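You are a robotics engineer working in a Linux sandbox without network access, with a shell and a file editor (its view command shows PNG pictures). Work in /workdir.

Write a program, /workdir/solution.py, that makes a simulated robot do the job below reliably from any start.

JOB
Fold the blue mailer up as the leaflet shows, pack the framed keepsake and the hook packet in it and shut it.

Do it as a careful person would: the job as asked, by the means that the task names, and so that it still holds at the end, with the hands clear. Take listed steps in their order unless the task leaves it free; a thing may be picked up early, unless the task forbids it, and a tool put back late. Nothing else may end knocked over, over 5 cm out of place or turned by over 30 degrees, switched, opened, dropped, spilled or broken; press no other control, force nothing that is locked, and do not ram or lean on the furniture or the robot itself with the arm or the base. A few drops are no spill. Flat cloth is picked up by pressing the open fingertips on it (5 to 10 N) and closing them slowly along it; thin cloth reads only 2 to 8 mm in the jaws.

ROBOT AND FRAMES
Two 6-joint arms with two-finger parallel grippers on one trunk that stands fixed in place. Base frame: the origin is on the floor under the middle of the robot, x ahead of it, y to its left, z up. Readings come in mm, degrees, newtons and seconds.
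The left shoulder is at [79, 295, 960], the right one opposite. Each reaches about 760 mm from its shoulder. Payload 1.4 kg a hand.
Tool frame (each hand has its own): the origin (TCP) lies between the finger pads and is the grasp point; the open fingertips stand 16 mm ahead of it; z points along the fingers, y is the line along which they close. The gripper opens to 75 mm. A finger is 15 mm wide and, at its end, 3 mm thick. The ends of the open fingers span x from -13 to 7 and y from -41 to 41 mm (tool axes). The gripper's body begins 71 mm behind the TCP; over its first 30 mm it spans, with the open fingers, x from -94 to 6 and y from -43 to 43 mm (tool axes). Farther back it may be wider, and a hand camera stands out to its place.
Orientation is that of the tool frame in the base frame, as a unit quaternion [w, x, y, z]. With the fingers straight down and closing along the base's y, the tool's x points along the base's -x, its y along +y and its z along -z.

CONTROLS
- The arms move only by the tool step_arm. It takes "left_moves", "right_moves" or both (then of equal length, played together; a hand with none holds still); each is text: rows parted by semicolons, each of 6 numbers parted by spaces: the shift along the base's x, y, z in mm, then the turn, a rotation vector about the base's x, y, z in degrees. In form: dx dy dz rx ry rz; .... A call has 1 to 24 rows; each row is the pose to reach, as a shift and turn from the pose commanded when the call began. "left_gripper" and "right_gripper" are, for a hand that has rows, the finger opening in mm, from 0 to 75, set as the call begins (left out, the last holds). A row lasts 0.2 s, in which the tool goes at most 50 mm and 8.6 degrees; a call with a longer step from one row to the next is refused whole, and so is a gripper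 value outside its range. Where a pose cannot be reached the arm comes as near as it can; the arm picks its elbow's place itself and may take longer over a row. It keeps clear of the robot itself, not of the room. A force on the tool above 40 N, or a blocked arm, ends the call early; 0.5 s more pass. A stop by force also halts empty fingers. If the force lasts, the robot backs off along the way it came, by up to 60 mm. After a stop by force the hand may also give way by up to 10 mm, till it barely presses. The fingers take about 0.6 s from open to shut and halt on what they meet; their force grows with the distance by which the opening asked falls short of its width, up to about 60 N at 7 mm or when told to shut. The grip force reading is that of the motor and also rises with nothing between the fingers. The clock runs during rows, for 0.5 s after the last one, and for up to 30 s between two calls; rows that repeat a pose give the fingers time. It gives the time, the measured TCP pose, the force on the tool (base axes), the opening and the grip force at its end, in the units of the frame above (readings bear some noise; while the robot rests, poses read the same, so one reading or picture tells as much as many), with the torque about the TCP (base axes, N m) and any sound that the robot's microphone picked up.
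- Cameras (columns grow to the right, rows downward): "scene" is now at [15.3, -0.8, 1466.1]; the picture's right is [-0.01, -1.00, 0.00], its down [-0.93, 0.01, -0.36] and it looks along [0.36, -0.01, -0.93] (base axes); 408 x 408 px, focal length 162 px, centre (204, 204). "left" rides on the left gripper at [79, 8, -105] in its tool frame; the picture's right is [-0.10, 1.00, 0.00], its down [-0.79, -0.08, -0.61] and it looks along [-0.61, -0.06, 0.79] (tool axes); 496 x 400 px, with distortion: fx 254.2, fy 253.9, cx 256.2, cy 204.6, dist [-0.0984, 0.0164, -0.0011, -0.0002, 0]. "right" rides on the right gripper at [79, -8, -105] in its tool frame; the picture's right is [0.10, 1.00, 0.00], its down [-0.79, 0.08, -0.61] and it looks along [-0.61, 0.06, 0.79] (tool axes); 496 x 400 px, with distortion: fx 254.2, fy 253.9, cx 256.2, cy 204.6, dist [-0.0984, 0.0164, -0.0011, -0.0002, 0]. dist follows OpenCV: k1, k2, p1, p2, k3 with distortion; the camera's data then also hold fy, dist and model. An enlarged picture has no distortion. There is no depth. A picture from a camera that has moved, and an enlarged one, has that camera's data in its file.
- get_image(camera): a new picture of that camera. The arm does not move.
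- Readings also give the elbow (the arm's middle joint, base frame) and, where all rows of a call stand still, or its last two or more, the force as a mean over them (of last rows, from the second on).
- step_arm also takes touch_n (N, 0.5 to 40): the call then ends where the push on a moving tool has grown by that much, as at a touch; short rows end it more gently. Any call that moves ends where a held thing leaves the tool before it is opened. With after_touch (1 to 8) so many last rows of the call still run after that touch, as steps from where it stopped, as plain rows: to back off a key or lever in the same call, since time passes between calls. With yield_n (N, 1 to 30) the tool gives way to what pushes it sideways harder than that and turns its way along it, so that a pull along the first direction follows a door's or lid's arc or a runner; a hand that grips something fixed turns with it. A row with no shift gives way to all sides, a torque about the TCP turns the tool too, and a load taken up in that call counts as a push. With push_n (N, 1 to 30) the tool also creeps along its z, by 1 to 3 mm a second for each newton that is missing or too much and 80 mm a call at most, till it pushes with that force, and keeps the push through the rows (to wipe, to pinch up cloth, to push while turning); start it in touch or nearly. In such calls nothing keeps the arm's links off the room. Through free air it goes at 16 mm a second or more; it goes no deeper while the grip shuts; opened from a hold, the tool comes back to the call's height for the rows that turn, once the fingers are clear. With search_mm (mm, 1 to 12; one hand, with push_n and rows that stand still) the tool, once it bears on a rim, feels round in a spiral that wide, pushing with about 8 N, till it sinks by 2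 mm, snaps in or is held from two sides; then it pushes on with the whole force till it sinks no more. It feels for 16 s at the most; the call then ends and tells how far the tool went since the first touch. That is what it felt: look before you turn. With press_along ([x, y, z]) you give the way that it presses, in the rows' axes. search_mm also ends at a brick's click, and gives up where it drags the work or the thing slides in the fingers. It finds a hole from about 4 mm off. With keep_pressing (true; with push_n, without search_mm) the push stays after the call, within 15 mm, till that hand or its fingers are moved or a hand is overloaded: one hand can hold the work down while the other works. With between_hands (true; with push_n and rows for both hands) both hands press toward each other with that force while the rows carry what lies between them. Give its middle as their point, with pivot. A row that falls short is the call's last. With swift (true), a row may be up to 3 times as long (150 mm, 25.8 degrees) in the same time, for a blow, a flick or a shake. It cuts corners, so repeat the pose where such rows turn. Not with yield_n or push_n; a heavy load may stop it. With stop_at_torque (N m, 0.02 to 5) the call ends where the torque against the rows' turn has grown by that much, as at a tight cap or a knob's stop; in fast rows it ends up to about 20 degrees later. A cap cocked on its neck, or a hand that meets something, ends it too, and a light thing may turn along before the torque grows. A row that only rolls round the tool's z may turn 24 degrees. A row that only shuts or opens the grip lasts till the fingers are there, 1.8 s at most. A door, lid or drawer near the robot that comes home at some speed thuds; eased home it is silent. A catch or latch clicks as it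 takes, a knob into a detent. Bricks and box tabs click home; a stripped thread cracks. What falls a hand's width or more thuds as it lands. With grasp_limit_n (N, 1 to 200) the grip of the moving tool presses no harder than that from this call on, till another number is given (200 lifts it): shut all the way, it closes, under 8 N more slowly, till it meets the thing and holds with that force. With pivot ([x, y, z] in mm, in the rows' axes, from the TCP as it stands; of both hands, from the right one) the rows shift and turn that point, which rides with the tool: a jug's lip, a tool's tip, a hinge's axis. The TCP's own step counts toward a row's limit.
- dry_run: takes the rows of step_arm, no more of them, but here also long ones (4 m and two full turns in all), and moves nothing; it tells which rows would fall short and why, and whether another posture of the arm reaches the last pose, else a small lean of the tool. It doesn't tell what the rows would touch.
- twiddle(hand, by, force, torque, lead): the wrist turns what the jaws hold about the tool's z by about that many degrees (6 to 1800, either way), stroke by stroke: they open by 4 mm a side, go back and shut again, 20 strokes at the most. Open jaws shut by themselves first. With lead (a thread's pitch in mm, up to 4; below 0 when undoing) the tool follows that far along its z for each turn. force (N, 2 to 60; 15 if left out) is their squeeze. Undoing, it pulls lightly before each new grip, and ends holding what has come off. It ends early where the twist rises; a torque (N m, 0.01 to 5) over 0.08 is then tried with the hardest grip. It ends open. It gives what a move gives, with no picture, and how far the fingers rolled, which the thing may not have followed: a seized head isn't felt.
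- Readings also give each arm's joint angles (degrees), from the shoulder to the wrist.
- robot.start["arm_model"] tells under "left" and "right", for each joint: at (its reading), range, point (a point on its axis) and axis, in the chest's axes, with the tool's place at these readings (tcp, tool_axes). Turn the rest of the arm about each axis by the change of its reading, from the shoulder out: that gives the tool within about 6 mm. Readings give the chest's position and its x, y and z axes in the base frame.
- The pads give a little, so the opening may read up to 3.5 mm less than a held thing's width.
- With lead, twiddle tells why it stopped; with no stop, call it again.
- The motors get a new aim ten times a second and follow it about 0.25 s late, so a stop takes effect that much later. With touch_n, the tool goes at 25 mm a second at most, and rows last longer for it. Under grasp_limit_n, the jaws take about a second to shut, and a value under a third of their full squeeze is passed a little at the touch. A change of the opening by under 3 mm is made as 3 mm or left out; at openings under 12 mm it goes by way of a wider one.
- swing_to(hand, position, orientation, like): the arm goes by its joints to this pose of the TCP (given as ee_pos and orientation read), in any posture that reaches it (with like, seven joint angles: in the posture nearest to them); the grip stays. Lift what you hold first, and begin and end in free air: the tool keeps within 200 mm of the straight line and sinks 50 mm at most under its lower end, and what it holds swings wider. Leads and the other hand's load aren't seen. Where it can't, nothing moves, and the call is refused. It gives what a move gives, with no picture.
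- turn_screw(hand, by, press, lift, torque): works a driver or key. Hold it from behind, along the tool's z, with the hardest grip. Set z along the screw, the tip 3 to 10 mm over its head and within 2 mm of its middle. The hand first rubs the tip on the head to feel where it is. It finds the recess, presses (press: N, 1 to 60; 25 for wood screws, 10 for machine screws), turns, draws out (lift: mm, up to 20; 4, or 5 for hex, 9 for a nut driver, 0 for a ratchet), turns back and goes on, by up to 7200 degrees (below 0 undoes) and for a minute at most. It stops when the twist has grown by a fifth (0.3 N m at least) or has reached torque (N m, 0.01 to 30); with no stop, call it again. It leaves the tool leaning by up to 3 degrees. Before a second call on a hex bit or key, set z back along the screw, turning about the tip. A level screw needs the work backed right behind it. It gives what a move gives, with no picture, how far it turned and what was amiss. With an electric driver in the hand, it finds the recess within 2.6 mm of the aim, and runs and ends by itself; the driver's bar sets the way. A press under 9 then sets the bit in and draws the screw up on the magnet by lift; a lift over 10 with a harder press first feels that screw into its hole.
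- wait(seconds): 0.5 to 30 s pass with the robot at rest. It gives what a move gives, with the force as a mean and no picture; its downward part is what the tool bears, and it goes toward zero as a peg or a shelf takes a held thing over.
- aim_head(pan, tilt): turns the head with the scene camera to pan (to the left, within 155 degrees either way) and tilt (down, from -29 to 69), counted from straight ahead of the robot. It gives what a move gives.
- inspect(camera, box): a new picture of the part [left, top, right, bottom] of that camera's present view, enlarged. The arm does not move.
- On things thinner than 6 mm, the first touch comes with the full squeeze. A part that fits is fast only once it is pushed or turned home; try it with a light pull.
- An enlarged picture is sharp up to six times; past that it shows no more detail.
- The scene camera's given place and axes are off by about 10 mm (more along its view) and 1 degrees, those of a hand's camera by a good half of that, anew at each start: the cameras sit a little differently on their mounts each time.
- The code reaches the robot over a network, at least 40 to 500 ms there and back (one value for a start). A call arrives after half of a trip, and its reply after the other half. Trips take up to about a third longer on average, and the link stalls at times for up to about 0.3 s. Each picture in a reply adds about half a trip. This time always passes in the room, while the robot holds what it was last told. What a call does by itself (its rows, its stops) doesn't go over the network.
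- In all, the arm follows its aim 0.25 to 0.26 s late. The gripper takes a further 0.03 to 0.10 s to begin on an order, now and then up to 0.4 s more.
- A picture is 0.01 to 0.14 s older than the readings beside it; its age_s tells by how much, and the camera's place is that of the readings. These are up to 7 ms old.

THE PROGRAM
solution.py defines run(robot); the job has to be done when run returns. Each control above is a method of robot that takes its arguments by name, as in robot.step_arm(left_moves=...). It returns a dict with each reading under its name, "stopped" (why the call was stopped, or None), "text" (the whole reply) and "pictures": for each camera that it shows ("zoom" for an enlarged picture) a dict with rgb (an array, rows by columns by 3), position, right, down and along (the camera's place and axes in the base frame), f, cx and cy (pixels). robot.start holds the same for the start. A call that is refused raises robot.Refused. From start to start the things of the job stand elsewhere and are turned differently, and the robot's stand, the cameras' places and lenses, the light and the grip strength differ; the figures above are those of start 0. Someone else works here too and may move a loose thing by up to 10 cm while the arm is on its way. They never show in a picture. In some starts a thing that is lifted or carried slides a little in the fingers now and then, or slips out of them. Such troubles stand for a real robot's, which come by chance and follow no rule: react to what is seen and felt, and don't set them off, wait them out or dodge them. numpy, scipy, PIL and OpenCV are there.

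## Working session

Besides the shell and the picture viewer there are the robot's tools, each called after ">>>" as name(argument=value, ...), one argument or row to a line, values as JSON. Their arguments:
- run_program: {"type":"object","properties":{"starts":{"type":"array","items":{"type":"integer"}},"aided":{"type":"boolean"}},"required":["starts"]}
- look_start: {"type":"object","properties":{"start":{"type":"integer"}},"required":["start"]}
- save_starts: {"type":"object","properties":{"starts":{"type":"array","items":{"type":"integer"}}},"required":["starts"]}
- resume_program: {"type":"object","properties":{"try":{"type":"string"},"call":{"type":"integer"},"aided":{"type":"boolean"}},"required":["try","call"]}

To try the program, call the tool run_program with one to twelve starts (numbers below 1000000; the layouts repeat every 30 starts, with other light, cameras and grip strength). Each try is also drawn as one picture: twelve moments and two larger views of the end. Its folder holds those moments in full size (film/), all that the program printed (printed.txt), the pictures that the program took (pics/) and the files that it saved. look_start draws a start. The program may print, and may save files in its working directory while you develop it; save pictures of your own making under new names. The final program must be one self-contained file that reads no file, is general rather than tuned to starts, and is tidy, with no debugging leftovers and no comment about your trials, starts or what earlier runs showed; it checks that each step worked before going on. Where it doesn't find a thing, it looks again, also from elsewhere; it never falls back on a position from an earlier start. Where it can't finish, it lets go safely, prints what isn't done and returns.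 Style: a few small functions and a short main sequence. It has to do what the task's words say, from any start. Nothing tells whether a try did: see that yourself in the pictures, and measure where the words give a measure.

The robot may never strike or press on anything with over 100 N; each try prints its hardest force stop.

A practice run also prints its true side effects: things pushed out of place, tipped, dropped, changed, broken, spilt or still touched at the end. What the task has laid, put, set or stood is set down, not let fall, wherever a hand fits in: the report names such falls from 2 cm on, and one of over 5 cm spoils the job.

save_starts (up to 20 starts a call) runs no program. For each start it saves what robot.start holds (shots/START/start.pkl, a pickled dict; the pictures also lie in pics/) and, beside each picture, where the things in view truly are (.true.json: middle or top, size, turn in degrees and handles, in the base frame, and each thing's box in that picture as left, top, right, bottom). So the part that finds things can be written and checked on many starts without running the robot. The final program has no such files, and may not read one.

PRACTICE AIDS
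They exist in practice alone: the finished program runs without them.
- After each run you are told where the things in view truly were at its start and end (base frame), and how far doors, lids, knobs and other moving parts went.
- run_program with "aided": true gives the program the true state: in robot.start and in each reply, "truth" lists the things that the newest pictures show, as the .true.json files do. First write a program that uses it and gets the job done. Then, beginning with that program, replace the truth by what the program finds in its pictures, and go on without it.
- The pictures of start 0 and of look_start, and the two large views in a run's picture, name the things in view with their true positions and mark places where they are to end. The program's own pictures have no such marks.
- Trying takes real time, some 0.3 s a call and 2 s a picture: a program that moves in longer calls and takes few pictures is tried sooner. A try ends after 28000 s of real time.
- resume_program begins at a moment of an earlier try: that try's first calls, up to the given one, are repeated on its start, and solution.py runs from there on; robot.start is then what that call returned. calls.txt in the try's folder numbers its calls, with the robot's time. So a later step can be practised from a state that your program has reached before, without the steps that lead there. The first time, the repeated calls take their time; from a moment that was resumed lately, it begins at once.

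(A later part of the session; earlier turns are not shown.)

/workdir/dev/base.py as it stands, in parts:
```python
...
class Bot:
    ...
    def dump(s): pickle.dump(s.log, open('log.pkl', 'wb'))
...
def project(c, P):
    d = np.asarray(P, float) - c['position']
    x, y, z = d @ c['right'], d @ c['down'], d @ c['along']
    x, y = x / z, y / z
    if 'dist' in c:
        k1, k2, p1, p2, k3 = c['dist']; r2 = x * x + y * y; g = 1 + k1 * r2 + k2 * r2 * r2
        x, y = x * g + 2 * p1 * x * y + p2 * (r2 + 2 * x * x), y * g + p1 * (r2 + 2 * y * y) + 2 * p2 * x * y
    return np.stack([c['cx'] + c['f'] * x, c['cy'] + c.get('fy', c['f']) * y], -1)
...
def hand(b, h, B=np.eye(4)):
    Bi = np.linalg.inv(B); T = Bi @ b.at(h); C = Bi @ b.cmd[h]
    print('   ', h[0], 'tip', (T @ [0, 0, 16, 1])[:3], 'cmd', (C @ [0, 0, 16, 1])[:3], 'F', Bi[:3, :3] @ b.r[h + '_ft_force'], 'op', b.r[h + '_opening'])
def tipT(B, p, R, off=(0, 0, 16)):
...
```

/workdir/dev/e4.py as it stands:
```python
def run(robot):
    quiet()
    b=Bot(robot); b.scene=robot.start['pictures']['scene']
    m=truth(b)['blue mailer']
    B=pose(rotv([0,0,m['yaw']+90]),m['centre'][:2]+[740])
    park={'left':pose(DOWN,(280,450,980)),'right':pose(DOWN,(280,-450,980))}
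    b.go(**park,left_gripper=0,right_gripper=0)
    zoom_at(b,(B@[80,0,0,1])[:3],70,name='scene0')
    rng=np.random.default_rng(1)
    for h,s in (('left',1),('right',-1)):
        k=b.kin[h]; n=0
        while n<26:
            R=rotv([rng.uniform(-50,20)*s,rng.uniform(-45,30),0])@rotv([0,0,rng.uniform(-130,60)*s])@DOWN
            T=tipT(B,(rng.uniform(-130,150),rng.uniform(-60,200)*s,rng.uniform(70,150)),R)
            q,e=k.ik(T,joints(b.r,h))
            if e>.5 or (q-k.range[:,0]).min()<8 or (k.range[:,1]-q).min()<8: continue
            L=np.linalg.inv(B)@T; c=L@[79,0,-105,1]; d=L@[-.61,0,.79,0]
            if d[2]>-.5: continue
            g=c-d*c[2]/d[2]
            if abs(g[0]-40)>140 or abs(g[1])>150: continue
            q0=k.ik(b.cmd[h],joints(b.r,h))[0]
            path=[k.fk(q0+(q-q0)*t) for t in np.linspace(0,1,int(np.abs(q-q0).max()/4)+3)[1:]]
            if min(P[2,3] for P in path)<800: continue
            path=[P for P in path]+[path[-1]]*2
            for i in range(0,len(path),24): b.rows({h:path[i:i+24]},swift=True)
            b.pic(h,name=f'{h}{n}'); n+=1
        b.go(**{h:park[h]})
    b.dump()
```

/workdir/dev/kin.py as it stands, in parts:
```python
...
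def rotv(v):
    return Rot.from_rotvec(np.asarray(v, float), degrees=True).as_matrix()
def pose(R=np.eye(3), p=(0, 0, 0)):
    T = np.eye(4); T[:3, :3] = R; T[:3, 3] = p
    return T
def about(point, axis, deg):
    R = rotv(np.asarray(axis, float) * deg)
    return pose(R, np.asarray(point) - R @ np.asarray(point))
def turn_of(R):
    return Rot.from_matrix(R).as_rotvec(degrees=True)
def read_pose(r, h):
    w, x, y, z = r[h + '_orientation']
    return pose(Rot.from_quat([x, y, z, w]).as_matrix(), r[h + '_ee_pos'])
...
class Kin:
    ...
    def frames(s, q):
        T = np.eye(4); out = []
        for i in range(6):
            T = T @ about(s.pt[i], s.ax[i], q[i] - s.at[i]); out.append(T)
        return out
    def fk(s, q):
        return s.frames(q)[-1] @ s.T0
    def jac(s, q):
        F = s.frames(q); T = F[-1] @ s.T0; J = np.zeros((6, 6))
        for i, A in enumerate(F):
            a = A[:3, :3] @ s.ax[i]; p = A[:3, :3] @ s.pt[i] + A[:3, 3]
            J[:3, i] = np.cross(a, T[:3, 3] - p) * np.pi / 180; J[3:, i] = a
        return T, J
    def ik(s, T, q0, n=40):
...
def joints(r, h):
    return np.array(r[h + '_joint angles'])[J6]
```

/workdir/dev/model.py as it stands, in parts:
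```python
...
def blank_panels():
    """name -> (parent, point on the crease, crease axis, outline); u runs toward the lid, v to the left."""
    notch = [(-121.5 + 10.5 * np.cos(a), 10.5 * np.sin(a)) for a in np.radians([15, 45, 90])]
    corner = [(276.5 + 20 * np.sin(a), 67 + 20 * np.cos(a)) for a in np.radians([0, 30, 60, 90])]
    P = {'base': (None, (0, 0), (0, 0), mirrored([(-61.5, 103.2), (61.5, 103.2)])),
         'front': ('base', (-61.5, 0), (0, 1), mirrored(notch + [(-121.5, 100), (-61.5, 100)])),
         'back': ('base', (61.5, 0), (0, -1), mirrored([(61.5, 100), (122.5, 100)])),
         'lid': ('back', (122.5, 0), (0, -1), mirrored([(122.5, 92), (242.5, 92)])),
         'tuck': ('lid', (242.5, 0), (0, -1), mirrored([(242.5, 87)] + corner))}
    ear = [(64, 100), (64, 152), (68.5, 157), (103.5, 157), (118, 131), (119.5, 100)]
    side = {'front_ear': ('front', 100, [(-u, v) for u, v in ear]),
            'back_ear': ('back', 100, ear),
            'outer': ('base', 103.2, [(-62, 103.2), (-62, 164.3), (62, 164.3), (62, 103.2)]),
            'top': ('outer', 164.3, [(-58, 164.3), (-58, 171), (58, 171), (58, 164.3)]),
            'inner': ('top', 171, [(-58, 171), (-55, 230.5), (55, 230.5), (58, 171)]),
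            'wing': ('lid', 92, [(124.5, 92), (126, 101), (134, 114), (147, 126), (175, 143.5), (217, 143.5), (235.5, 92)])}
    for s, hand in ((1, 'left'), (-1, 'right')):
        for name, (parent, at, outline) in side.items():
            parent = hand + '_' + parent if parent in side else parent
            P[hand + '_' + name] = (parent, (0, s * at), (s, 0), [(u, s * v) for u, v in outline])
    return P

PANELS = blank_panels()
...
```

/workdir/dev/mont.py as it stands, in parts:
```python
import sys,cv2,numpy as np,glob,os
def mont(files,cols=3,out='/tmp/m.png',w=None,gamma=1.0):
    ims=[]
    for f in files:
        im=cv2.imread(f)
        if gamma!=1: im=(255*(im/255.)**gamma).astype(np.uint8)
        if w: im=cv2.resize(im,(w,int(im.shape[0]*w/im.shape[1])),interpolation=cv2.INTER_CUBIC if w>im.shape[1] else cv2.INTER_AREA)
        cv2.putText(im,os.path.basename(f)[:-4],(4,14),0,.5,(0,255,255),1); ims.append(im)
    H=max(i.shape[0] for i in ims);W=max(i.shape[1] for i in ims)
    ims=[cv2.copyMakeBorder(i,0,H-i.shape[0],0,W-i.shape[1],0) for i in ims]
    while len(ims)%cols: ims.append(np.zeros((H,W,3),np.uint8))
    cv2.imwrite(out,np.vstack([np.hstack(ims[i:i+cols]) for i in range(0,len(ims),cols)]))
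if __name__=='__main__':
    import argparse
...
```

>>> run_program(
  starts=[6,10,21],
  aided=true,
)

```text
start 6: the program ran to its end; ended at 259 s after 124 calls; force stops 0; side effects: none; picture: runs/008_start6/film.png
truly, at the start (base frame, mm): blue mailer middle [372.0, 51.0, 741.0], turned -91.0 degrees; framed keepsake middle [372.0, -333.0, 754.0], turned 138.0 degrees; blue mailer inside top [376.0, 51.0, 743.0], turned -91.0 degrees; hook packet middle [447.0, -260.0, 754.0], turned 129.0 degrees; goods board middle [404.0, -302.0, 743.0], turned 134.0 degrees; blue mailer right inner wall middle [369.0, -150.0, 741.0], turned to 0.0 degrees (shut 90.0, open 0.0); blue mailer front wall middle [280.0, 52.0, 741.0], turned to 0.0 degrees (shut 90.0, open 0.0); blue mailer right wall top middle [370.0, -117.0, 741.0], turned to 0.0 degrees (shut 90.0, open 0.0); blue mailer left front ear middle [283.0, 179.0, 741.0], turned to -0.0 degrees (shut 90.0, open 0.0); blue mailer right outer wall middle [370.0, -83.0, 741.0], turned to 0.0 degrees (shut 90.0, open 0.0); blue mailer right front ear middle [280.0, -75.0, 741.0], turned to -0.0 degrees (shut 90.0, open 0.0); blue mailer left outer wall middle [373.0, 185.0, 741.0], turned to 0.0 degrees (shut 90.0, open 0.0); blue mailer right back ear middle [461.0, -78.0, 741.0], turned to 0.0 degrees (shut 90.0, open 0.0); blue mailer left wall top middle [374.0, 219.0, 741.0], turned to 0.0 degrees (shut 90.0, open 0.0); blue mailer back wall middle [464.0, 50.0, 741.0], turned to -0.0 degrees (shut 90.0, open 0.0); blue mailer left inner wall middle [374.0, 252.0, 741.0], turned to 0.0 degrees (shut 90.0, open 0.0)
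truly, at the end (base frame, mm): blue mailer middle [372.0, 51.0, 741.0], turned -91.0 degrees; framed keepsake middle [372.0, -333.0, 754.0], turned 138.0 degrees; blue mailer inside top [376.0, 51.0, 743.0], turned -91.0 degrees; hook packet middle [447.0, -260.0, 754.0], turned 129.0 degrees; goods board middle [404.0, -302.0, 743.0], turned 134.0 degrees; blue mailer left inner wall middle [374.0, 252.0, 741.0], turned to 0.0 degrees (shut 90.0, open 0.0); blue mailer left wall top middle [374.0, 219.0, 741.0], turned to 0.0 degrees (shut 90.0, open 0.0); blue mailer left front ear middle [283.0, 179.0, 741.0], turned to -0.0 degrees (shut 90.0, open 0.0); blue mailer left outer wall middle [373.0, 185.0, 741.0], turned to 0.0 degrees (shut 90.0, open 0.0); blue mailer right inner wall middle [369.0, -150.0, 741.0], turned to 0.0 degrees (shut 90.0, open 0.0); blue mailer left back ear middle [464.0, 177.0, 741.0], turned to 0.0 degrees (shut 90.0, open 0.0); blue mailer right wall top middle [370.0, -117.0, 741.0], turned to 0.0 degrees (shut 90.0, open 0.0); blue mailer right front ear middle [280.0, -75.0, 741.0], turned to -0.0 degrees (shut 90.0, open 0.0); blue mailer right outer wall middle [370.0, -83.0, 741.0], turned to 0.0 degrees (shut 90.0, open 0.0)
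truly, parts that move: blue mailer right inner wall turns from 90 (shut) to 0 (open) degrees: 0 at the start, 0 to 0 on the way, 0 at the end; blue mailer front wall turns from 90 (shut) to 0 (open) degrees: 0 at the start, 0 to 0 on the way, 0 at the end; blue mailer right wall top turns from 90 (shut) to 0 (open) degrees: 0 at the start, 0 to 0 on the way, 0 at the end; blue mailer left front ear turns from 90 (shut) to 0 (open) degrees: -0 at the start, -0 to -0 on the way, -0 at the end; blue mailer right outer wall turns from 90 (shut) to 0 (open) degrees: 0 at the start, 0 to 0 on the way, 0 at the end; blue mailer right front ear turns from 90 (shut) to 0 (open) degrees: -0 at the start, -0 to -0 on the way, -0 at the end; blue mailer left outer wall turns from 90 (shut) to 0 (open) degrees: 0 at the start, 0 to 0 on the way, 0 at the end; blue mailer right back ear turns from 90 (shut) to 0 (open) degrees: 0 at the start, 0 to 0 on the way, 0 at the end

start 10: the program ran to its end; ended at 276 s after 124 calls; force stops 0; side effects: none; picture: runs/008_start10/film.png
truly, at the start (base frame, mm): blue mailer middle [389.0, 60.0, 741.0], turned -93.0 degrees; framed keepsake middle [585.0, -194.0, 754.0], turned -82.0 degrees; blue mailer inside top [393.0, 60.0, 743.0], turned -93.0 degrees; hook packet middle [480.0, -201.0, 754.0], turned -91.0 degrees; blue mailer right inner wall middle [377.0, -141.0, 741.0], turned to 0.0 degrees (shut 90.0, open 0.0); blue mailer right wall top middle [379.0, -107.0, 741.0], turned to 0.0 degrees (shut 90.0, open 0.0); blue mailer front wall middle [298.0, 66.0, 741.0], turned to 0.0 degrees (shut 90.0, open 0.0); blue mailer right outer wall middle [381.0, -74.0, 741.0], turned to 0.0 degrees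 (shut 90.0, open 0.0); blue mailer right front ear middle [291.0, -62.0, 741.0], turned to -0.0 degrees (shut 90.0, open 0.0); blue mailer right back ear middle [472.0, -72.0, 741.0], turned to 0.0 degrees (shut 90.0, open 0.0); blue mailer left front ear middle [306.0, 193.0, 741.0], turned to -0.0 degrees (shut 90.0, open 0.0); goods board middle [540.0, -197.0, 743.0], turned -86.0 degrees; blue mailer left outer wall middle [397.0, 194.0, 741.0], turned to 0.0 degrees (shut 90.0, open 0.0); blue mailer back wall middle [481.0, 55.0, 741.0], turned to -0.0 degrees (shut 90.0, open 0.0); blue mailer left wall top middle [399.0, 228.0, 741.0], turned to 0.0 degrees (shut 90.0, open 0.0); blue mailer right lid wing middle [566.0, -65.0, 741.0], turned to 0.0 degrees (shut 90.0, open 0.0)
truly, at the end (base frame, mm): blue mailer middle [389.0, 60.0, 741.0], turned -93.0 degrees; framed keepsake middle [585.0, -194.0, 754.0], turned -82.0 degrees; blue mailer inside top [393.0, 60.0, 743.0], turned -93.0 degrees; hook packet middle [480.0, -201.0, 754.0], turned -91.0 degrees; blue mailer left inner wall middle [401.0, 261.0, 741.0], turned to 0.0 degrees (shut 90.0, open 0.0); blue mailer left wall top middle [399.0, 228.0, 741.0], turned to 0.0 degrees (shut 90.0, open 0.0); blue mailer left front ear middle [306.0, 193.0, 741.0], turned to -0.0 degrees (shut 90.0, open 0.0); blue mailer left outer wall middle [397.0, 194.0, 741.0], turned to 0.0 degrees (shut 90.0, open 0.0); blue mailer right inner wall middle [377.0, -141.0, 741.0], turned to 0.0 degrees (shut 90.0, open 0.0); blue mailer left back ear middle [487.0, 182.0, 741.0], turned to 0.0 degrees (shut 90.0, open 0.0); blue mailer right wall top middle [379.0, -107.0, 741.0], turned to 0.0 degrees (shut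 90.0, open 0.0); goods board middle [540.0, -197.0, 743.0], turned -86.0 degrees
truly, parts that move: blue mailer right inner wall turns from 90 (shut) to 0 (open) degrees: 0 at the start, 0 to 0 on the way, 0 at the end; blue mailer right wall top turns from 90 (shut) to 0 (open) degrees: 0 at the start, 0 to 0 on the way, 0 at the end; blue mailer front wall turns from 90 (shut) to 0 (open) degrees: 0 at the start, 0 to 0 on the way, 0 at the end; blue mailer right outer wall turns from 90 (shut) to 0 (open) degrees: 0 at the start, 0 to 0 on the way, 0 at the end; blue mailer right front ear turns from 90 (shut) to 0 (open) degrees: -0 at the start, -0 to -0 on the way, -0 at the end; blue mailer right back ear turns from 90 (shut) to 0 (open) degrees: 0 at the start, 0 to 0 on the way, 0 at the end; blue mailer left front ear turns from 90 (shut) to 0 (open) degrees: -0 at the start, -0 to -0 on the way, -0 at the end; blue mailer left outer wall turns from 90 (shut) to 0 (open) degrees: 0 at the start, 0 to 0 on the way, 0 at the end

start 21: the program ran to its end; ended at 260 s after 123 calls; force stops 0; side effects: none; picture: runs/008_start21/film.png
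truly, at the start (base frame, mm): blue mailer middle [328.0, 28.0, 741.0], turned -108.0 degrees; framed keepsake middle [469.0, -239.0, 754.0], turned 10.0 degrees; blue mailer inside top [332.0, 27.0, 743.0], turned -108.0 degrees; hook packet middle [480.0, -344.0, 754.0], turned 1.0 degrees; blue mailer front wall middle [241.0, 57.0, 741.0], turned to 0.0 degrees (shut 90.0, open 0.0); blue mailer right front ear middle [202.0, -65.0, 741.0], turned to -0.0 degrees (shut 90.0, open 0.0); blue mailer right outer wall middle [287.0, -99.0, 741.0], turned to 0.0 degrees (shut 90.0, open 0.0); blue mailer back wall middle [416.0, -1.0, 741.0], turned to -0.0 degrees (shut 90.0, open 0.0); blue mailer right wall top middle [276.0, -131.0, 741.0], turned to 0.0 degrees (shut 90.0, open 0.0); blue mailer left front ear middle [282.0, 177.0, 741.0], turned to -0.0 degrees (shut 90.0, open 0.0); blue mailer left outer wall middle [370.0, 155.0, 741.0], turned to 0.0 degrees (shut 90.0, open 0.0); blue mailer right back ear middle [375.0, -121.0, 741.0], turned to 0.0 degrees (shut 90.0, open 0.0); blue mailer right inner wall middle [266.0, -163.0, 741.0], turned to 0.0 degrees (shut 90.0, open 0.0); blue mailer left wall top middle [381.0, 188.0, 741.0], turned to 0.0 degrees (shut 90.0, open 0.0); blue mailer left back ear middle [454.0, 121.0, 741.0], turned to 0.0 degrees (shut 90.0, open 0.0); blue mailer lid middle [502.0, -29.0, 741.0], turned to -0.0 degrees (shut 90.0, open 0.0)
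truly, at the end (base frame, mm): blue mailer middle [328.0, 28.0, 741.0], turned -108.0 degrees; framed keepsake middle [469.0, -239.0, 754.0], turned 10.0 degrees; blue mailer inside top [332.0, 27.0, 743.0], turned -108.0 degrees; hook packet middle [480.0, -344.0, 754.0], turned 1.0 degrees; blue mailer left inner wall middle [391.0, 219.0, 741.0], turned to 0.0 degrees (shut 90.0, open 0.0); goods board middle [474.0, -284.0, 743.0], turned 6.0 degrees; blue mailer left front ear middle [282.0, 177.0, 741.0], turned to -0.0 degrees (shut 90.0, open 0.0); blue mailer left wall top middle [381.0, 188.0, 741.0], turned to 0.0 degrees (shut 90.0, open 0.0); blue mailer right inner wall middle [266.0, -163.0, 741.0], turned to 0.0 degrees (shut 90.0, open 0.0); blue mailer left outer wall middle [370.0, 155.0, 741.0], turned to 0.0 degrees (shut 90.0, open 0.0); blue mailer right wall top middle [276.0, -131.0, 741.0], turned to 0.0 degrees (shut 90.0, open 0.0); blue mailer right back ear middle [375.0, -121.0, 741.0], turned to 0.0 degrees (shut 90.0, open 0.0); blue mailer right outer wall middle [287.0, -99.0, 741.0], turned to 0.0 degrees (shut 90.0, open 0.0); blue mailer right lid wing middle [467.0, -138.0, 741.0], turned to 0.0 degrees (shut 90.0, open 0.0); blue mailer left back ear middle [454.0, 121.0, 741.0], turned to 0.0 degrees (shut 90.0, open 0.0)
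truly, parts that move: blue mailer front wall turns from 90 (shut) to 0 (open) degrees: 0 at the start, 0 to 0 on the way, 0 at the end; blue mailer right front ear turns from 90 (shut) to 0 (open) degrees: -0 at the start, -0 to -0 on the way, -0 at the end; blue mailer right outer wall turns from 90 (shut) to 0 (open) degrees: 0 at the start, 0 to 0 on the way, 0 at the end; blue mailer back wall turns from 90 (shut) to 0 (open) degrees: -0 at the start, -0 to -0 on the way, -0 at the end; blue mailer right wall top turns from 90 (shut) to 0 (open) degrees: 0 at the start, 0 to 0 on the way, 0 at the end; blue mailer left front ear turns from 90 (shut) to 0 (open) degrees: -0 at the start, -0 to -0 on the way, -0 at the end; blue mailer left outer wall turns from 90 (shut) to 0 (open) degrees: 0 at the start, 0 to 0 on the way, 0 at the end; blue mailer right back ear turns from 90 (shut) to 0 (open) degrees: 0 at the start, 0 to 0 on the way, 0 at the end
```

```bash
cd /workdir/dev && cat > cal.py <<'E'
exec(open('/workdir/dev/kin.py').read()+open('/workdir/dev/base.py').read()+open('/workdir/dev/model.py').read())
from scipy.optimize import least_squares
from scipy import ndimage as ndi
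S=4
def field():
    m=np.zeros((600*S,600*S),np.uint8)
    for n,(p,at,ax,o) in PANELS.items():
        cv2.fillPoly(m,[np.round((np.array(o)[:,::-1]+[300,200])*S*16).astype(np.int32)],1,shift=4)
    for s in (1,-1):
        for t in (1,-1):
            cv2.fillPoly(m,[np.round((np.array([(t*19,s*94.5),(t*45,s*94.5),(t*45,s*99),(t*19,s*99)])[:,::-1]+[300,200])*S*16).astype(np.int32)],0,shift=4)
    return (ndi.distance_transform_edt(1-m)-ndi.distance_transform_edt(m))/S+.12
FIELD=field().astype(np.float32)
def rays(c,uv):
    K=np.array([[c['f'],0,c['cx']],[0,c.get('fy',c['f']),c['cy']],[0,0,1]])
    xy=cv2.undistortPointsIter(np.asarray(uv,float).reshape(-1,1,2),K,np.array(c.get('dist',np.zeros(5)),float),None,None,(3,30,1e-9)).reshape(-1,2)
    return np.c_[xy,np.ones(len(xy))]
def campose(c):
    U,_,V=np.linalg.svd(np.array([c['right'],c['down'],c['along']]).T)
    return pose(U@V,c['position'])
def edges(c):
    im=cv2.GaussianBlur(c['rgb'].astype(np.float32),(0,0),.7)
    R,G,Bl=im[...,0],im[...,1],im[...,2]
    blue=((Bl-R)/(Bl+R+10)>.2).astype(np.uint8)
    n,l,st,_=cv2.connectedComponentsWithStats(blue); blue=(l==1+np.argmax(st[1:,4])).astype(np.uint8)
    f=Bl-R
    sm=cv2.GaussianBlur(blue.astype(np.float32),(0,0),2); gx=cv2.Sobel(sm,-1,1,0);gy=cv2.Sobel(sm,-1,0,1)
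    P=np.vstack([k[:,0] for k in cv2.findContours(blue,cv2.RETR_LIST,cv2.CHAIN_APPROX_NONE)[0]])[::2]
    H,W=blue.shape; P=P[(P[:,0]>6)&(P[:,1]>6)&(P[:,0]<W-7)&(P[:,1]<H-7)]
    N=-np.c_[gx[P[:,1],P[:,0]],gy[P[:,1],P[:,0]]]; k=np.linalg.norm(N,axis=1); P=P[k>.9];N=N[k>.9]/k[k>.9,None]
    t=np.arange(-5,6.01,.25); X=(P[:,None]+t[None,:,None]*N[:,None]).astype(np.float32)
    pr=cv2.remap(f,X[...,0],X[...,1],cv2.INTER_LINEAR); lum=cv2.remap(R,X[...,0],X[...,1],cv2.INTER_LINEAR)
    ok=lum[:,-1]>1.8*lum[:,0]
    lev=.5*pr[:,:4].mean(1)
    i=np.argmax(pr<lev[:,None],1); ok&=i>4; i=np.maximum(i,1); a=np.arange(len(i))
    s=t[i-1]+.25*(pr[a,i-1]-lev)/np.maximum(pr[a,i-1]-pr[a,i],1e-3)
    return (P+s[:,None]*N+.5)[ok]
def onplane(C,d):
    D=d@C[:3,:3].T; t=(2.8-C[2,3])/np.minimum(D[:,2],-.05)
    return C[:3,3]+t[:,None]*D, t
def fitpic(c,B):
    d=rays(c,edges(c)); C0=np.linalg.inv(B)@campose(c)
    def C(x): return C0@pose(rotv(x[3:]),x[:3])
    def res(x,w):
        P,t=onplane(C(x),d)
        e=ndi.map_coordinates(FIELD,[(P[:,0]+200)*S,(P[:,1]+300)*S],order=1,mode='nearest')
        return np.r_[e/t*c['f'],w*x/[10,10,10,3,3,3]]
    x=np.zeros(6)
    for sc,w in ((20,20),(6,6),(2,1),(.7,.3)):
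        o=least_squares(res,x,loss='cauchy',f_scale=sc,args=(w,),diff_step=None,x_scale=[3,3,3,1,1,1]);x=o.x
    e=o.fun[:-6]
    return B@C(x),o.jac[:-6].T@o.jac[:-6],np.median(np.abs(e)),(np.abs(e)<1.5).mean(),len(e),onplane(C(x),d)[0]
def trueB(log):
    A=[];Q=[]
    ref={'front wall':(-61.5,0),'back wall':(61.5,0),'lid':(122.5,0),'tuck flap':(242.5,0)}
    for s,h in ((1,'left'),(-1,'right')):
        ref.update({h+' outer wall':(0,s*103.2),h+' wall top':(0,s*164.3),h+' inner wall':(0,s*171),h+' front ear':(-92.8,s*99.9),h+' back ear':(92.8,s*99.9)})
    seen={}
    for l in log:
        for t in l[2].get('truth',[]):
            n=t['name'].replace('blue mailer ','')
            if n in ref: seen[n]=t['pivot'][:2]
    A=np.array([ref[n] for n in seen]);Q=np.array(list(seen.values()))
    a=A-A.mean(0);q=Q-Q.mean(0);th=np.degrees(np.arctan2((a[:,0]*q[:,1]-a[:,1]*q[:,0]).sum(),(a*q).sum()))
    R=rotv([0,0,th]);return pose(R,np.r_[Q.mean(0)-R[:2,:2]@A.mean(0),740])
if __name__=='__main__':
    out={};pts=[]
    for s in (6,10,21):
        d=f'/workdir/runs/008_start{s}/';log=pickle.load(open(d+'log.pkl','rb'));B=trueB(log)
        for h in ('left','right'):
            L=[]
            for n in range(26):
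                c,r,_=pickle.load(open(d+f'{h}{n}.pkl','rb'))
                C,H,med,fr,N,P=fitpic(c,B); T=read_pose(r,h); X=np.linalg.inv(T)@campose(c)
                E=C@np.linalg.inv(X)
                if s==6 and n<8: print(h,n,'%.2f %.2f %d'%(med,fr,N),(E@[0,0,16,1]-T@[0,0,16,1])[:3],turn_of(E[:3,:3]@T[:3,:3].T))
                if fr>.7: L.append((C,H,r,X)); pts.append(P)
            out[s,h]=L; print(s,h,len(L))
    pickle.dump((out,pts),open('/tmp/cal.pkl','wb'))
    im=np.zeros((480*3,500*3,3),np.uint8)
    P=np.vstack(pts); px=np.round(np.c_[250-P[:,1],320-P[:,0]]*3).astype(int); px=px[(px>=0).all(1)&(px[:,0]<1500)&(px[:,1]<1440)]
    for n,(p,at,ax,o) in PANELS.items():
        o=np.array(o);cv2.polylines(im,[np.round(np.c_[250-o[:,1],320-o[:,0]]*3).astype(np.int32)],True,(0,0,255))
    im[px[:,1],px[:,0],:2]=255
    cv2.imwrite('/tmp/m.png',im[:,:760])
E
time python3 cal.py
```

```text
left 0 0.49 0.96 310 [5.9 8.7 1.5] [ 2.4 -0.4 -2.9]
left 1 0.34 0.99 308 [5.2 7.9 3.7] [ 2.5 -0.1 -2.8]
left 2 0.54 0.83 233 [3.6 4.5 2. ] [ 1.5 -1.3 -3.7]
left 3 0.37 0.99 250 [1.6 7.8 2.5] [ 1.5  0.6 -3.1]
left 4 0.35 0.99 285 [9.  2.1 2.7] [ 2.6 -1.1 -2.8]
left 5 0.39 0.95 441 [3.6 7.8 0. ] [ 0.9 -0.5 -3.6]
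left 6 0.47 0.89 228 [ 1.8  2.1 -0.5] [ 0.9 -2.3 -2.1]
left 7 0.30 0.98 333 [ 8.3 -1.   1. ] [ 1.  -1.6 -3.2]
6 left 23
right 0 0.38 0.93 294 [-5.7  3.4  4.2] [ 1.  -0.3  0.6]
right 1 0.45 0.97 367 [-6.3  2.4  0.4] [1.1 0.2 0.3]
right 2 0.77 0.61 214 [-6.3 -0.2  6.1] [ 0.4 -0.6  1.2]
right 3 0.32 0.98 325 [-3.   0.4 -0.8] [1.5 0.1 0.7]
right 4 0.57 0.74 315 [-7.4  3.3  6.9] [ 0.4 -0.3  1.3]
right 5 0.49 0.85 319 [-7.1  1.2  7.1] [ 0.6 -1.3  1.1]
right 6 0.50 0.87 312 [-3.3  3.6  9. ] [ 0.8 -1.   0.8]
right 7 0.34 0.98 334 [-3.3 -0.4 -0.9] [1.5 0.2 0.4]
6 right 25
10 left 16
10 right 25
21 left 26
21 right 18
real	0m8.366s
user	0m8.108s
sys	0m0.400s
```

View /tmp/m.png

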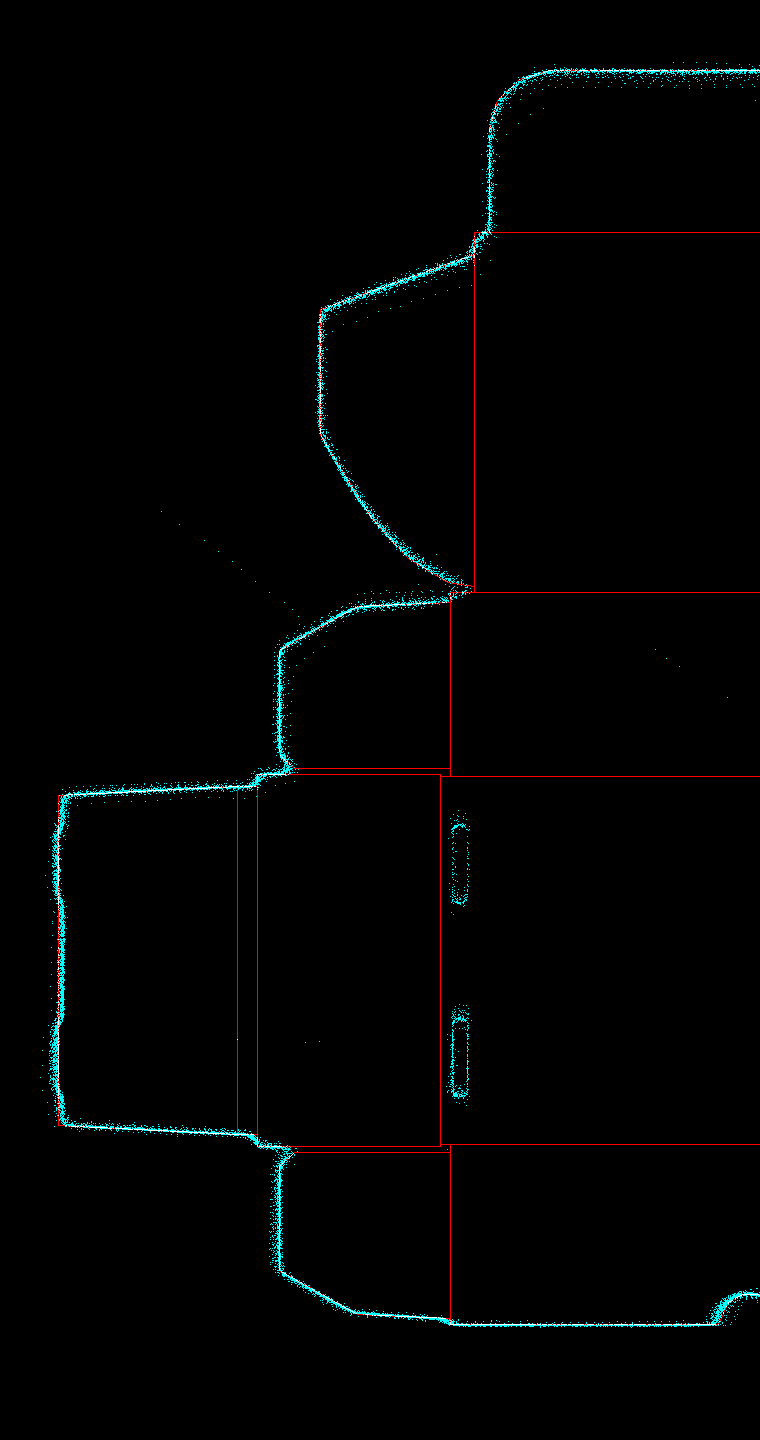

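```bash
cd /workdir/dev && sed -i 's/(-55, 230.5), (55, 230.5)/(-55, 229.8), (55, 229.8)/' model.py && python3 cal.py >/dev/null && cat > cal2.py <<'E'
exec(open('/workdir/dev/kin.py').read()+open('/workdir/dev/base.py').read())
from scipy.optimize import least_squares
out,_=pickle.load(open('/tmp/cal.pkl','rb'))
np.set_printoptions(precision=2)
def grav(k,q):
    F=k.frames(q); P=[F[i][:3,:3]@k.pt[i]+F[i][:3,3] for i in range(6)]; A=[F[i][:3,:3]@k.ax[i] for i in range(6)]
    T=F[5]@k.T0
    com=[P[0],(P[1]+P[2])/2,(P[2]+P[3])/2,P[4],P[5],(T@[-40,0,-85,1])[:3]]; m=[0,1.47,.98,.47,.4,.7]
    return np.array([sum(A[i]@np.cross(com[j]-P[i],[0,0,-9.81*m[j]]) for j in range(i,6)) for i in range(6)])/1000
if __name__=='__main__':
  for (s,h),L in out.items():
    st=pickle.load(open(f'/workdir/shots/{s}/start.pkl','rb')); k=Kin(st,h)
    Q=[k.ik(read_pose(r,h),joints(r,h))[0] for _,_,r,_ in L]; G=np.array([grav(k,q) for q in Q])
    M=[]
    for q,(_,_,r,_) in zip(Q,L):
        T,J=k.jac(q); M.append(J[:3].T@r[h+'_ft_force']*180/np.pi/1000+J[3:].T@r[h+'_moment'])
    M=np.array(M)
    W=[np.linalg.cholesky(np.linalg.inv(np.linalg.inv(H/8+1e-6*np.eye(6))+np.diag([.3,.3,.3,.05,.05,.05])**2)).T for _,H,_,_ in L]
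    def errs(x):
        E=[]
        for q,g,mm,(C,H,r,X) in zip(Q,G,M,L):
            A=k.fk(q+x[:6]+x[12:18]*g+x[18:24]*np.tanh(g/.03)+x[24:30]*np.sign(mm))@X@pose(rotv(x[9:12]),x[6:9])
            D=np.linalg.inv(A)@C; E.append(np.r_[D[:3,3],turn_of(D[:3,:3])])
        return np.array(E)
    for name,pr in (('off',[1e-3,1e-3,1e-3]),('comp',[1,1e-3,1e-3]),('comp+bl',[1,1,1e-3]),('all',[1,1,1])):
        sig=np.r_[[3]*6,[5]*3,[.7]*3,np.repeat(pr,6)]
        o=least_squares(lambda x:np.r_[np.concatenate([w@e for w,e in zip(W,errs(x))]),x/sig],np.zeros(30),x_scale=sig,loss='soft_l1',f_scale=2)
        x=o.x;print(s,h,name,'cost %.0f'%o.cost,np.median(np.abs(errs(x)),0))
    print('   off',x[:6],'cam',x[6:12]);print('   comp',x[12:18],'bl',x[18:24],'dir',x[24:])
  print(G.min(0),G.max(0)); print(np.median(np.abs(M),0))
E
time python3 cal2.py
```

```text
6 left off cost 440 [1.31 1.79 0.64 0.26 0.17 0.15]
6 left comp cost 354 [0.97 1.64 0.76 0.18 0.12 0.12]
6 left comp+bl cost 341 [1.05 1.57 0.8  0.16 0.14 0.08]
6 left all cost 324 [1.08 1.32 0.68 0.16 0.17 0.1 ]
   off [ 0.16  0.18 -1.3   0.52  1.06 -2.82] cam [2.59 2.3  1.34 0.2  0.57 0.6 ]
   comp [ 0.   -0.02  0.24  0.35 -0.22  0.02] bl [-0.    0.02 -0.14  0.01 -0.05  0.6 ] dir [ 0.05  0.09 -0.22  0.1  -0.03 -0.06]
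6 right off cost 380 [1.06 1.23 0.73 0.2  0.25 0.21]
6 right comp cost 336 [1.08 1.41 0.51 0.25 0.21 0.14]
6 right comp+bl cost 306 [1.04 1.27 0.64 0.23 0.23 0.08]
6 right all cost 294 [1.1  1.35 0.7  0.23 0.21 0.07]
   off [-0.06 -1.45  1.61 -1.81 -1.26 -0.54] cam [ 0.23 -1.96 -3.94 -0.35 -0.29 -0.35]
   comp [-0.    0.09 -0.14  0.41  0.15  0.02] bl [-0.   -0.16  0.17  0.19  0.03  0.56] dir [ 0.   -0.07  0.04  0.03 -0.01 -0.08]
10 left off cost 487 [2.95 3.65 1.   0.45 0.38 0.21]
10 left comp cost 437 [2.19 3.17 0.96 0.6  0.36 0.26]
10 left comp+bl cost 434 [2.17 3.13 1.07 0.62 0.28 0.25]
10 left all cost 414 [1.88 2.85 1.   0.44 0.35 0.21]
   off [-0.69 -2.19  1.55 -3.92 -2.09  1.22] cam [ -2.45   0.15 -18.06   0.11   0.73   0.73]
   comp [-0.    0.08  0.3  -0.55  0.62 -0.01] bl [-0.   -0.23  0.17  0.1  -0.02 -0.05] dir [ 0.07 -0.11  0.27 -0.22  0.   -0.05]
10 right off cost 359 [1.02 1.04 0.47 0.25 0.23 0.23]
10 right comp cost 311 [0.84 1.09 0.63 0.29 0.21 0.18]
10 right comp+bl cost 293 [0.92 1.15 0.49 0.22 0.21 0.17]
10 right all cost 277 [0.99 1.21 0.5  0.23 0.18 0.18]
   off [ 0.13 -1.12  0.58 -1.26  0.78 -1.  ] cam [ 4.41 -0.08 -0.01  0.19 -0.17 -0.48]
   comp [-0.    0.07  0.05  0.29  0.1   0.02] bl [-0.   -0.12  0.06  0.1  -0.07  0.56] dir [ 0.05  0.03 -0.07 -0.03 -0.   -0.04]
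21 left off cost 476 [0.39 1.5  0.56 0.32 0.19 0.19]
21 left comp cost 380 [0.42 1.87 0.51 0.4  0.13 0.2 ]
21 left comp+bl cost 373 [0.31 1.77 0.55 0.4  0.15 0.2 ]
21 left all cost 359 [0.45 1.81 0.58 0.29 0.12 0.2 ]
   off [ 0.57 -0.15 -1.14 -0.26  2.25 -2.51] cam [-5.8   1.71  0.23 -0.21  0.35  0.78]
   comp [ 0.    0.02  0.24  0.4  -0.61  0.03] bl [-0.   -0.02 -0.12  0.06 -0.02  0.46] dir [ 0.07  0.06 -0.1   0.05  0.07 -0.02]
21 right off cost 355 [1.91 1.27 2.17 0.18 0.28 0.18]
21 right comp cost 309 [2.12 1.37 2.21 0.16 0.3  0.13]
21 right comp+bl cost 285 [1.76 1.46 2.03 0.19 0.23 0.06]
21 right all cost 274 [1.68 1.55 1.66 0.2  0.23 0.06]
   off [ 0.74 -1.66  1.54 -3.1   1.41  2.87] cam [-1.    2.11 -2.86  0.42 -0.19  0.07]
   comp [-0.    0.1   0.08 -0.17  0.05  0.03] bl [ 0.   -0.18  0.17  0.24  0.1   0.66] dir [-0.04 -0.22  0.18 -0.02  0.   -0.04]
[ 0.    1.15  4.11 -0.48 -0.48 -0.02] [ 0.   11.43  5.59  1.35  0.34  0.01]
[0.48 0.54 1.93 1.41 0.12 0.13]
real	0m23.740s
user	0m23.855s
sys	0m0.060s
```

```bash
cd /workdir/dev && cat > cal3.py <<'E'
__name__='x'
exec(open('/workdir/dev/cal.py').read()); exec(open('/workdir/dev/cal2.py').read())
import sys
groups=dict(off=[3]*6,cam=[5,5,5,.7,.7,.7],comp=[.01,.3,.3,.5,.5,.01],bl=[.01,.3,.3,.3,.3,1],f=[.02],c=[4,4],k1=[.02],base=[4,4,4,.5,.5],link=[3,3])
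def runfit(s,h,use,x0=None):
    d=f'/workdir/runs/008_start{s}/';log=pickle.load(open(d+'log.pkl','rb'));B=trueB(log);Bi=np.linalg.inv(B)
    st=pickle.load(open(f'/workdir/shots/{s}/start.pkl','rb')); k=Kin(st,h)
    D=[]
    for n in range(26):
        c,r,_=pickle.load(open(d+f'{h}{n}.pkl','rb')); q=k.ik(read_pose(r,h),joints(r,h))[0]
        D.append((c,q,grav(k,q),np.linalg.inv(read_pose(r,h))@campose(c),rays(c,edges(c)[::3]),k.frames(q)))
    sig=np.concatenate([np.array(v)*(1 if g in use else 1e-4) for g,v in groups.items()])
    free=np.concatenate([[g in use]*len(v) for g,v in groups.items()])
    def unpack(y):
        x=np.zeros(len(sig));x[free]=y
        o={};i=0
        for g,v in groups.items(): o[g]=x[i:i+len(v)];i+=len(v)
        return o
    def res(y):
        p=unpack(y);R=[]
        for c,q,g,X,dd,F in D:
            T,J=k.jac(q+p['off']+p['comp']*g+p['bl']*np.tanh(g/[.03,.03,.03,.03,.03,.002]))
            P=[F[i][:3,:3]@k.pt[i]+F[i][:3,3] for i in range(4)]
            T[:3,3]+=p['link'][0]*(P[2]-P[1])/264+p['link'][1]*(P[3]-P[2])/252
            A=Bi@about(k.pt[0],np.r_[p['base'][3:],0],1)@T@X@pose(rotv(p['cam'][3:]),p['cam'][:3]); A[:3,3]+=p['base'][:3]
            e=dd.copy(); e[:,:2]=(e[:,:2]-p['c']/254)*(1-p['f']-p['k1']*(e[:,:2]**2).sum(1))[:,None]
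            P,t=onplane(A,e)
            R.append(ndi.map_coordinates(FIELD,[(P[:,0]+200)*S,(P[:,1]+300)*S],order=1,mode='nearest')/t*254)
        return np.r_[np.concatenate(R),y/sig[free]]
    y=np.zeros(free.sum()) if x0 is None else x0[free]
    for sc in ((15,4,1) if x0 is None else (1.5,)):
        o=least_squares(res,y,loss='cauchy',f_scale=sc,x_scale=sig[free],max_nfev=12);y=o.x
    x=np.zeros(len(sig));x[free]=y
    print(s,h,use[-1],'med %.3f'%np.median(np.abs(o.fun)),flush=True)
    return x,unpack(y)
for s,h in ((10,'left'),(6,'right'),(21,'right')):
    x=None;use=['off']
    for g in ['cam','comp','bl','f','c','k1','base','link']:
        use.append(g)
        if g in('c','comp'): continue
        x,p=runfit(s,h,use,x)
    print({a:np.round(b,3).tolist() for a,b in p.items()})
E
time python3 cal3.py
```

```text
10 left cam med 1.475
10 left bl med 0.966
10 left f med 0.935
10 left k1 med 0.902
10 left base med 0.702
10 left link med 0.663
{'off': [-0.245, -2.552, 2.74, -3.826, -1.552, 1.988], 'cam': [-0.59, -4.247, -15.219, -0.606, 0.017, 0.769], 'comp': [-0.0, 0.108, -0.052, -0.016, -0.001, -0.0], 'bl': [0.0, -0.136, 0.269, 0.089, 0.063, 0.098], 'f': [-0.004], 'c': [-0.132, -0.227], 'k1': [-0.001], 'base': [-1.64, 0.581, 0.042, 0.475, -0.056], 'link': [-0.108, -0.364]}
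6 right cam med 1.134
6 right bl med 0.749
6 right f med 0.741
6 right k1 med 0.736
6 right base med 0.636
6 right link med 0.625
{'off': [-0.172, -1.163, 1.179, -2.073, -1.584, -0.976], 'cam': [-0.063, -0.853, -2.549, -0.282, -0.347, 0.057], 'comp': [0.0, 0.073, -0.041, 0.079, 0.204, -0.0], 'bl': [-0.0, 0.017, 0.363, 0.122, 0.021, 0.206], 'f': [-0.007], 'c': [0.132, -0.052], 'k1': [-0.002], 'base': [-0.644, 0.459, 0.048, -0.221, -0.469], 'link': [-0.154, -0.118]}
21 right cam med 1.327
21 right bl med 1.095
21 right f med 1.083
21 right k1 med 1.069
21 right base med 0.929
21 right link med 0.855
{'off': [0.843, -0.852, 1.091, -2.412, 1.536, 2.101], 'cam': [-0.695, 0.031, -2.488, 0.124, -0.414, 1.009], 'comp': [-0.0, 0.063, -0.002, 0.047, -0.195, 0.002], 'bl': [-0.0, -0.008, -0.22, 0.129, 0.14, 0.176], 'f': [-0.006], 'c': [0.058, -0.135], 'k1': [-0.002], 'base': [-2.603, 0.177, 0.105, -0.359, -0.211], 'link': [-0.755, -0.468]}
real	0m50.304s
user	1m14.415s
sys	0m0.474s
```

```bash
cd /workdir/dev && cat > fr.py <<'E'
__name__='x'
exec(open('/workdir/dev/cal2.py').read())
np.set_printoptions(precision=2)
for s in (6,10,21):
    log=pickle.load(open(f'/workdir/runs/008_start{s}/log.pkl','rb')); st=pickle.load(open(f'/workdir/shots/{s}/start.pkl','rb'))
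    for h in ('left','right'):
        k=Kin(st,h); E=[];M=[];D=[];G=[]; qp=None
        for name,kw,r,cmd in log:
            if h+'_moves' not in kw: continue
            q=k.ik(read_pose(r,h),joints(r,h))[0]; qc=k.ik(cmd[h],q)[0]
            T,J=k.jac(q)
            if qp is not None:
                E.append(qc-q);M.append(-(J[:3].T@r[h+'_ft_force']*180/np.pi/1000+J[3:].T@r[h+'_moment']));D.append(qc-qp);G.append(grav(k,q))
            qp=qc
        E,M,D,G=map(np.array,(E,M,D,G))
        print(s,h)
        for j in range(6):
            m=np.abs(D[:,j])>4
            A=np.c_[np.sign(D[:,j]),np.ones(len(D)),G[:,j]-G[:,j].mean(),np.sign(D[:,j])*(np.abs(G[:,j])-np.abs(G[:,j]).mean())][m]
            c=np.linalg.lstsq(A,E[m,j],rcond=.01)[0]
            kk=np.polyfit(E[:,j],M[:,j],1)
            print('  J%d'%(j+1),'fric,bias,grav,fr*g',c,'res %.2f'%np.std(E[m,j]-A@c),' K Nm/deg',kk,'res %.2f'%np.std(M[:,j]-np.polyval(kk,E[:,j])))
E
python3 fr.py
```

```text
6 left
  J1 fric,bias,grav,fr*g [0.26 0.03 0.   0.  ] res 0.17  K Nm/deg [ 0.69 -0.09] res 0.50
  J2 fric,bias,grav,fr*g [ 1.28 -0.17 -0.09  0.09] res 0.16  K Nm/deg [-0.34 -0.23] res 0.45
  J3 fric,bias,grav,fr*g [ 0.7  -0.   -0.13 -0.28] res 0.35  K Nm/deg [ 2.33 -0.2 ] res 0.73
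  J4 fric,bias,grav,fr*g [ 0.62 -0.13 -0.2   0.21] res 0.21  K Nm/deg [-1.45 -0.09] res 0.98
  J5 fric,bias,grav,fr*g [ 0.68  0.02 -1.27 -0.21] res 0.13  K Nm/deg [ 0.12 -0.03] res 0.23
  J6 fric,bias,grav,fr*g [ 0.83 -0.07 -0.    0.  ] res 0.32  K Nm/deg [0.01 0.03] res 0.17
6 right
  J1 fric,bias,grav,fr*g [ 0.28 -0.04  0.    0.  ] res 0.15  K Nm/deg [0.45 0.09] res 0.49
  J2 fric,bias,grav,fr*g [ 1.1  -0.15  0.    0.24] res 0.37  K Nm/deg [-0.31 -0.2 ] res 0.51
  J3 fric,bias,grav,fr*g [ 0.8  -0.27 -0.09  0.49] res 0.33  K Nm/deg [1.96 0.26] res 0.87
  J4 fric,bias,grav,fr*g [ 0.64  0.06 -0.21  0.56] res 0.27  K Nm/deg [-0.68 -0.13] res 1.34
  J5 fric,bias,grav,fr*g [ 0.8  -0.01 -0.32  0.57] res 0.17  K Nm/deg [ 0.02 -0.04] res 0.16
  J6 fric,bias,grav,fr*g [ 0.95 -0.17 -0.    0.  ] res 0.49  K Nm/deg [ 0.04 -0.01] res 0.19
10 left
  J1 fric,bias,grav,fr*g [0.21 0.04 0.   0.  ] res 0.19  K Nm/deg [ 0.41 -0.1 ] res 0.36
  J2 fric,bias,grav,fr*g [ 1.04 -0.12 -0.05  0.1 ] res 0.23  K Nm/deg [-0.25 -0.17] res 0.66
  J3 fric,bias,grav,fr*g [ 0.8  -0.18 -0.19  0.17] res 0.35  K Nm/deg [1.93 0.22] res 0.92
  J4 fric,bias,grav,fr*g [ 0.7  -0.02 -0.14  0.4 ] res 0.25  K Nm/deg [-0.78 -0.  ] res 1.17
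  J5 fric,bias,grav,fr*g [ 0.44  0.02 -2.15 -2.17] res 0.19  K Nm/deg [ 0.07 -0.  ] res 0.21
  J6 fric,bias,grav,fr*g [ 1.03 -0.08 -0.01  0.  ] res 0.45  K Nm/deg [0.02 0.05] res 0.15
10 right
  J1 fric,bias,grav,fr*g [0.31 0.05 0.   0.  ] res 0.12  K Nm/deg [ 0.46 -0.04] res 0.65
  J2 fric,bias,grav,fr*g [ 1.33 -0.11 -0.08  0.15] res 0.38  K Nm/deg [-0.37 -0.12] res 0.50
  J3 fric,bias,grav,fr*g [ 0.87 -0.34 -0.11 -0.29] res 0.46  K Nm/deg [1.98 0.19] res 0.77
  J4 fric,bias,grav,fr*g [ 0.72  0.14 -0.06  0.1 ] res 0.43  K Nm/deg [-1.19 -0.06] res 1.22
  J5 fric,bias,grav,fr*g [ 0.82  0.02 -0.24  0.29] res 0.19  K Nm/deg [0.05 0.01] res 0.19
  J6 fric,bias,grav,fr*g [ 0.79 -0.06 -0.   -0.  ] res 0.33  K Nm/deg [-0.01 -0.05] res 0.18
21 left
  J1 fric,bias,grav,fr*g [0.16 0.1  0.   0.  ] res 0.17  K Nm/deg [0.33 0.03] res 0.43
  J2 fric,bias,grav,fr*g [ 1.01 -0.29  0.06  0.15] res 0.17  K Nm/deg [-0.37 -0.33] res 0.52
  J3 fric,bias,grav,fr*g [ 0.8  -0.12 -0.21  0.48] res 0.35  K Nm/deg [1.88 0.12] res 0.85
  J4 fric,bias,grav,fr*g [ 0.68  0.05 -0.12  0.25] res 0.43  K Nm/deg [-0.86 -0.07] res 1.24
  J5 fric,bias,grav,fr*g [ 0.51  0.14 -2.23 -1.67] res 0.11  K Nm/deg [ 0.11 -0.04] res 0.17
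  J6 fric,bias,grav,fr*g [ 0.74 -0.12 -0.   -0.  ] res 0.36  K Nm/deg [-0.01  0.02] res 0.17
21 right
  J1 fric,bias,grav,fr*g [0.27 0.02 0.   0.  ] res 0.20  K Nm/deg [ 0.83 -0.04] res 0.58
  J2 fric,bias,grav,fr*g [ 1.   -0.07  0.01  0.09] res 0.47  K Nm/deg [-0.25 -0.1 ] res 0.60
  J3 fric,bias,grav,fr*g [ 0.85 -0.21 -0.14  0.38] res 0.25  K Nm/deg [1.93 0.24] res 0.74
  J4 fric,bias,grav,fr*g [ 0.72  0.09 -0.02  0.31] res 0.39  K Nm/deg [-0.71  0.01] res 1.14
  J5 fric,bias,grav,fr*g [ 0.76  0.02 -0.43  0.35] res 0.17  K Nm/deg [ 0.01 -0.01] res 0.18
  J6 fric,bias,grav,fr*g [ 0.6   0.03 -0.    0.  ] res 0.36  K Nm/deg [ 0.05 -0.03] res 0.16
```

```bash
cd /workdir/dev && cat > /tmp/a.py <<'E'
__name__='x'
exec(open('/workdir/dev/cal.py').read())
# apex of the open fingers in the start pictures of all layouts
def apex(c,guess):
    g=c['rgb'].astype(np.float32).max(2); x,y=np.round(guess).astype(int)
    w=cv2.resize(g[y-25:y+25,x-25:x+25],None,fx=4,fy=4,interpolation=cv2.INTER_CUBIC)
    lo,hi=np.percentile(w,3),np.percentile(w[:40],30)
    if hi<2*lo: return None
    m=(w<(lo+hi)/2).astype(np.uint8); n,l,st,_=cv2.connectedComponentsWithStats(m); i=1+np.argmax(st[1:,4]); top=st[i,1]
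    if top<3: return None
    return np.array([x-25+(np.nonzero(l[top+8]==i)[0].mean()+.5)/4,y-25+top/4])
for h in ('left','right'):
    A=[]
    for s in range(30):
        st=pickle.load(open(f'/workdir/shots/{s}/start.pkl','rb')); c=st['pictures'][h]; T=read_pose(st,h)
        X=np.linalg.inv(T)@campose(c); row=[]
        for y in (-39,39):
            a=apex(c,project(c,(T@[7,y,16,1])[:3]))
            if a is None: break
            d=X[:3,:3]@rays(c,a)[0]; row+=list((X[:3,3]+d*(16-X[2,3])/d[2])[:2])
        if len(row)==4: A.append(row)
    A=np.array(A);print(h,len(A),np.median(A,0),A.std(0),X[:3,3], np.round(X[:3,:3],3).tolist(), np.std(A[:,3]-A[:,1]))
E
python3 /tmp/a.py
python3 - <<'E'
import cv2,numpy as np,pickle,sys
__name__='x'
exec(open('/workdir/dev/cal.py').read())
import json
ims=[]
for s in range(30):
    st=pickle.load(open(f'/workdir/shots/{s}/start.pkl','rb'));c=st['pictures']['scene']
    U,V=np.meshgrid(np.arange(950,50,-4.),np.arange(700,-620,-4.),indexing='ij')
    uv=project(c,np.stack([U,V,0*U+740],-1)).astype(np.float32)-.5
    im=cv2.remap(c['rgb'],uv[...,0],uv[...,1],cv2.INTER_LINEAR)[:,:,::-1].copy()
    for y in (300,-300): cv2.circle(im,(int((700-y)/4),int((950-60)/4)),int(500/4),(0,0,255))
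    cv2.putText(im,str(s),(4,14),0,.5,(0,255,255),1);ims.append(im)
cv2.imwrite('/tmp/m.png',np.vstack([np.hstack(ims[i:i+5]) for i in range(0,30,5)]))
E
```

```text
left 30 [  6.9 -37.9   6.7  37.7] [3.8 4.5 3.8 4.1] [  78.6    7.9 -104. ] [[-0.097, -0.788, -0.608], [0.995, -0.075, -0.061], [0.002, -0.612, 0.791]] 4.770026207012418
right 5 [  5.8 -42.4   4.4  40.2] [3.3 4.7 3.3 6.3] [  80.8   -7.4 -106.2] [[0.097, -0.787, -0.61], [0.995, 0.078, 0.057], [0.002, -0.612, 0.791]] 10.394110437384674
```

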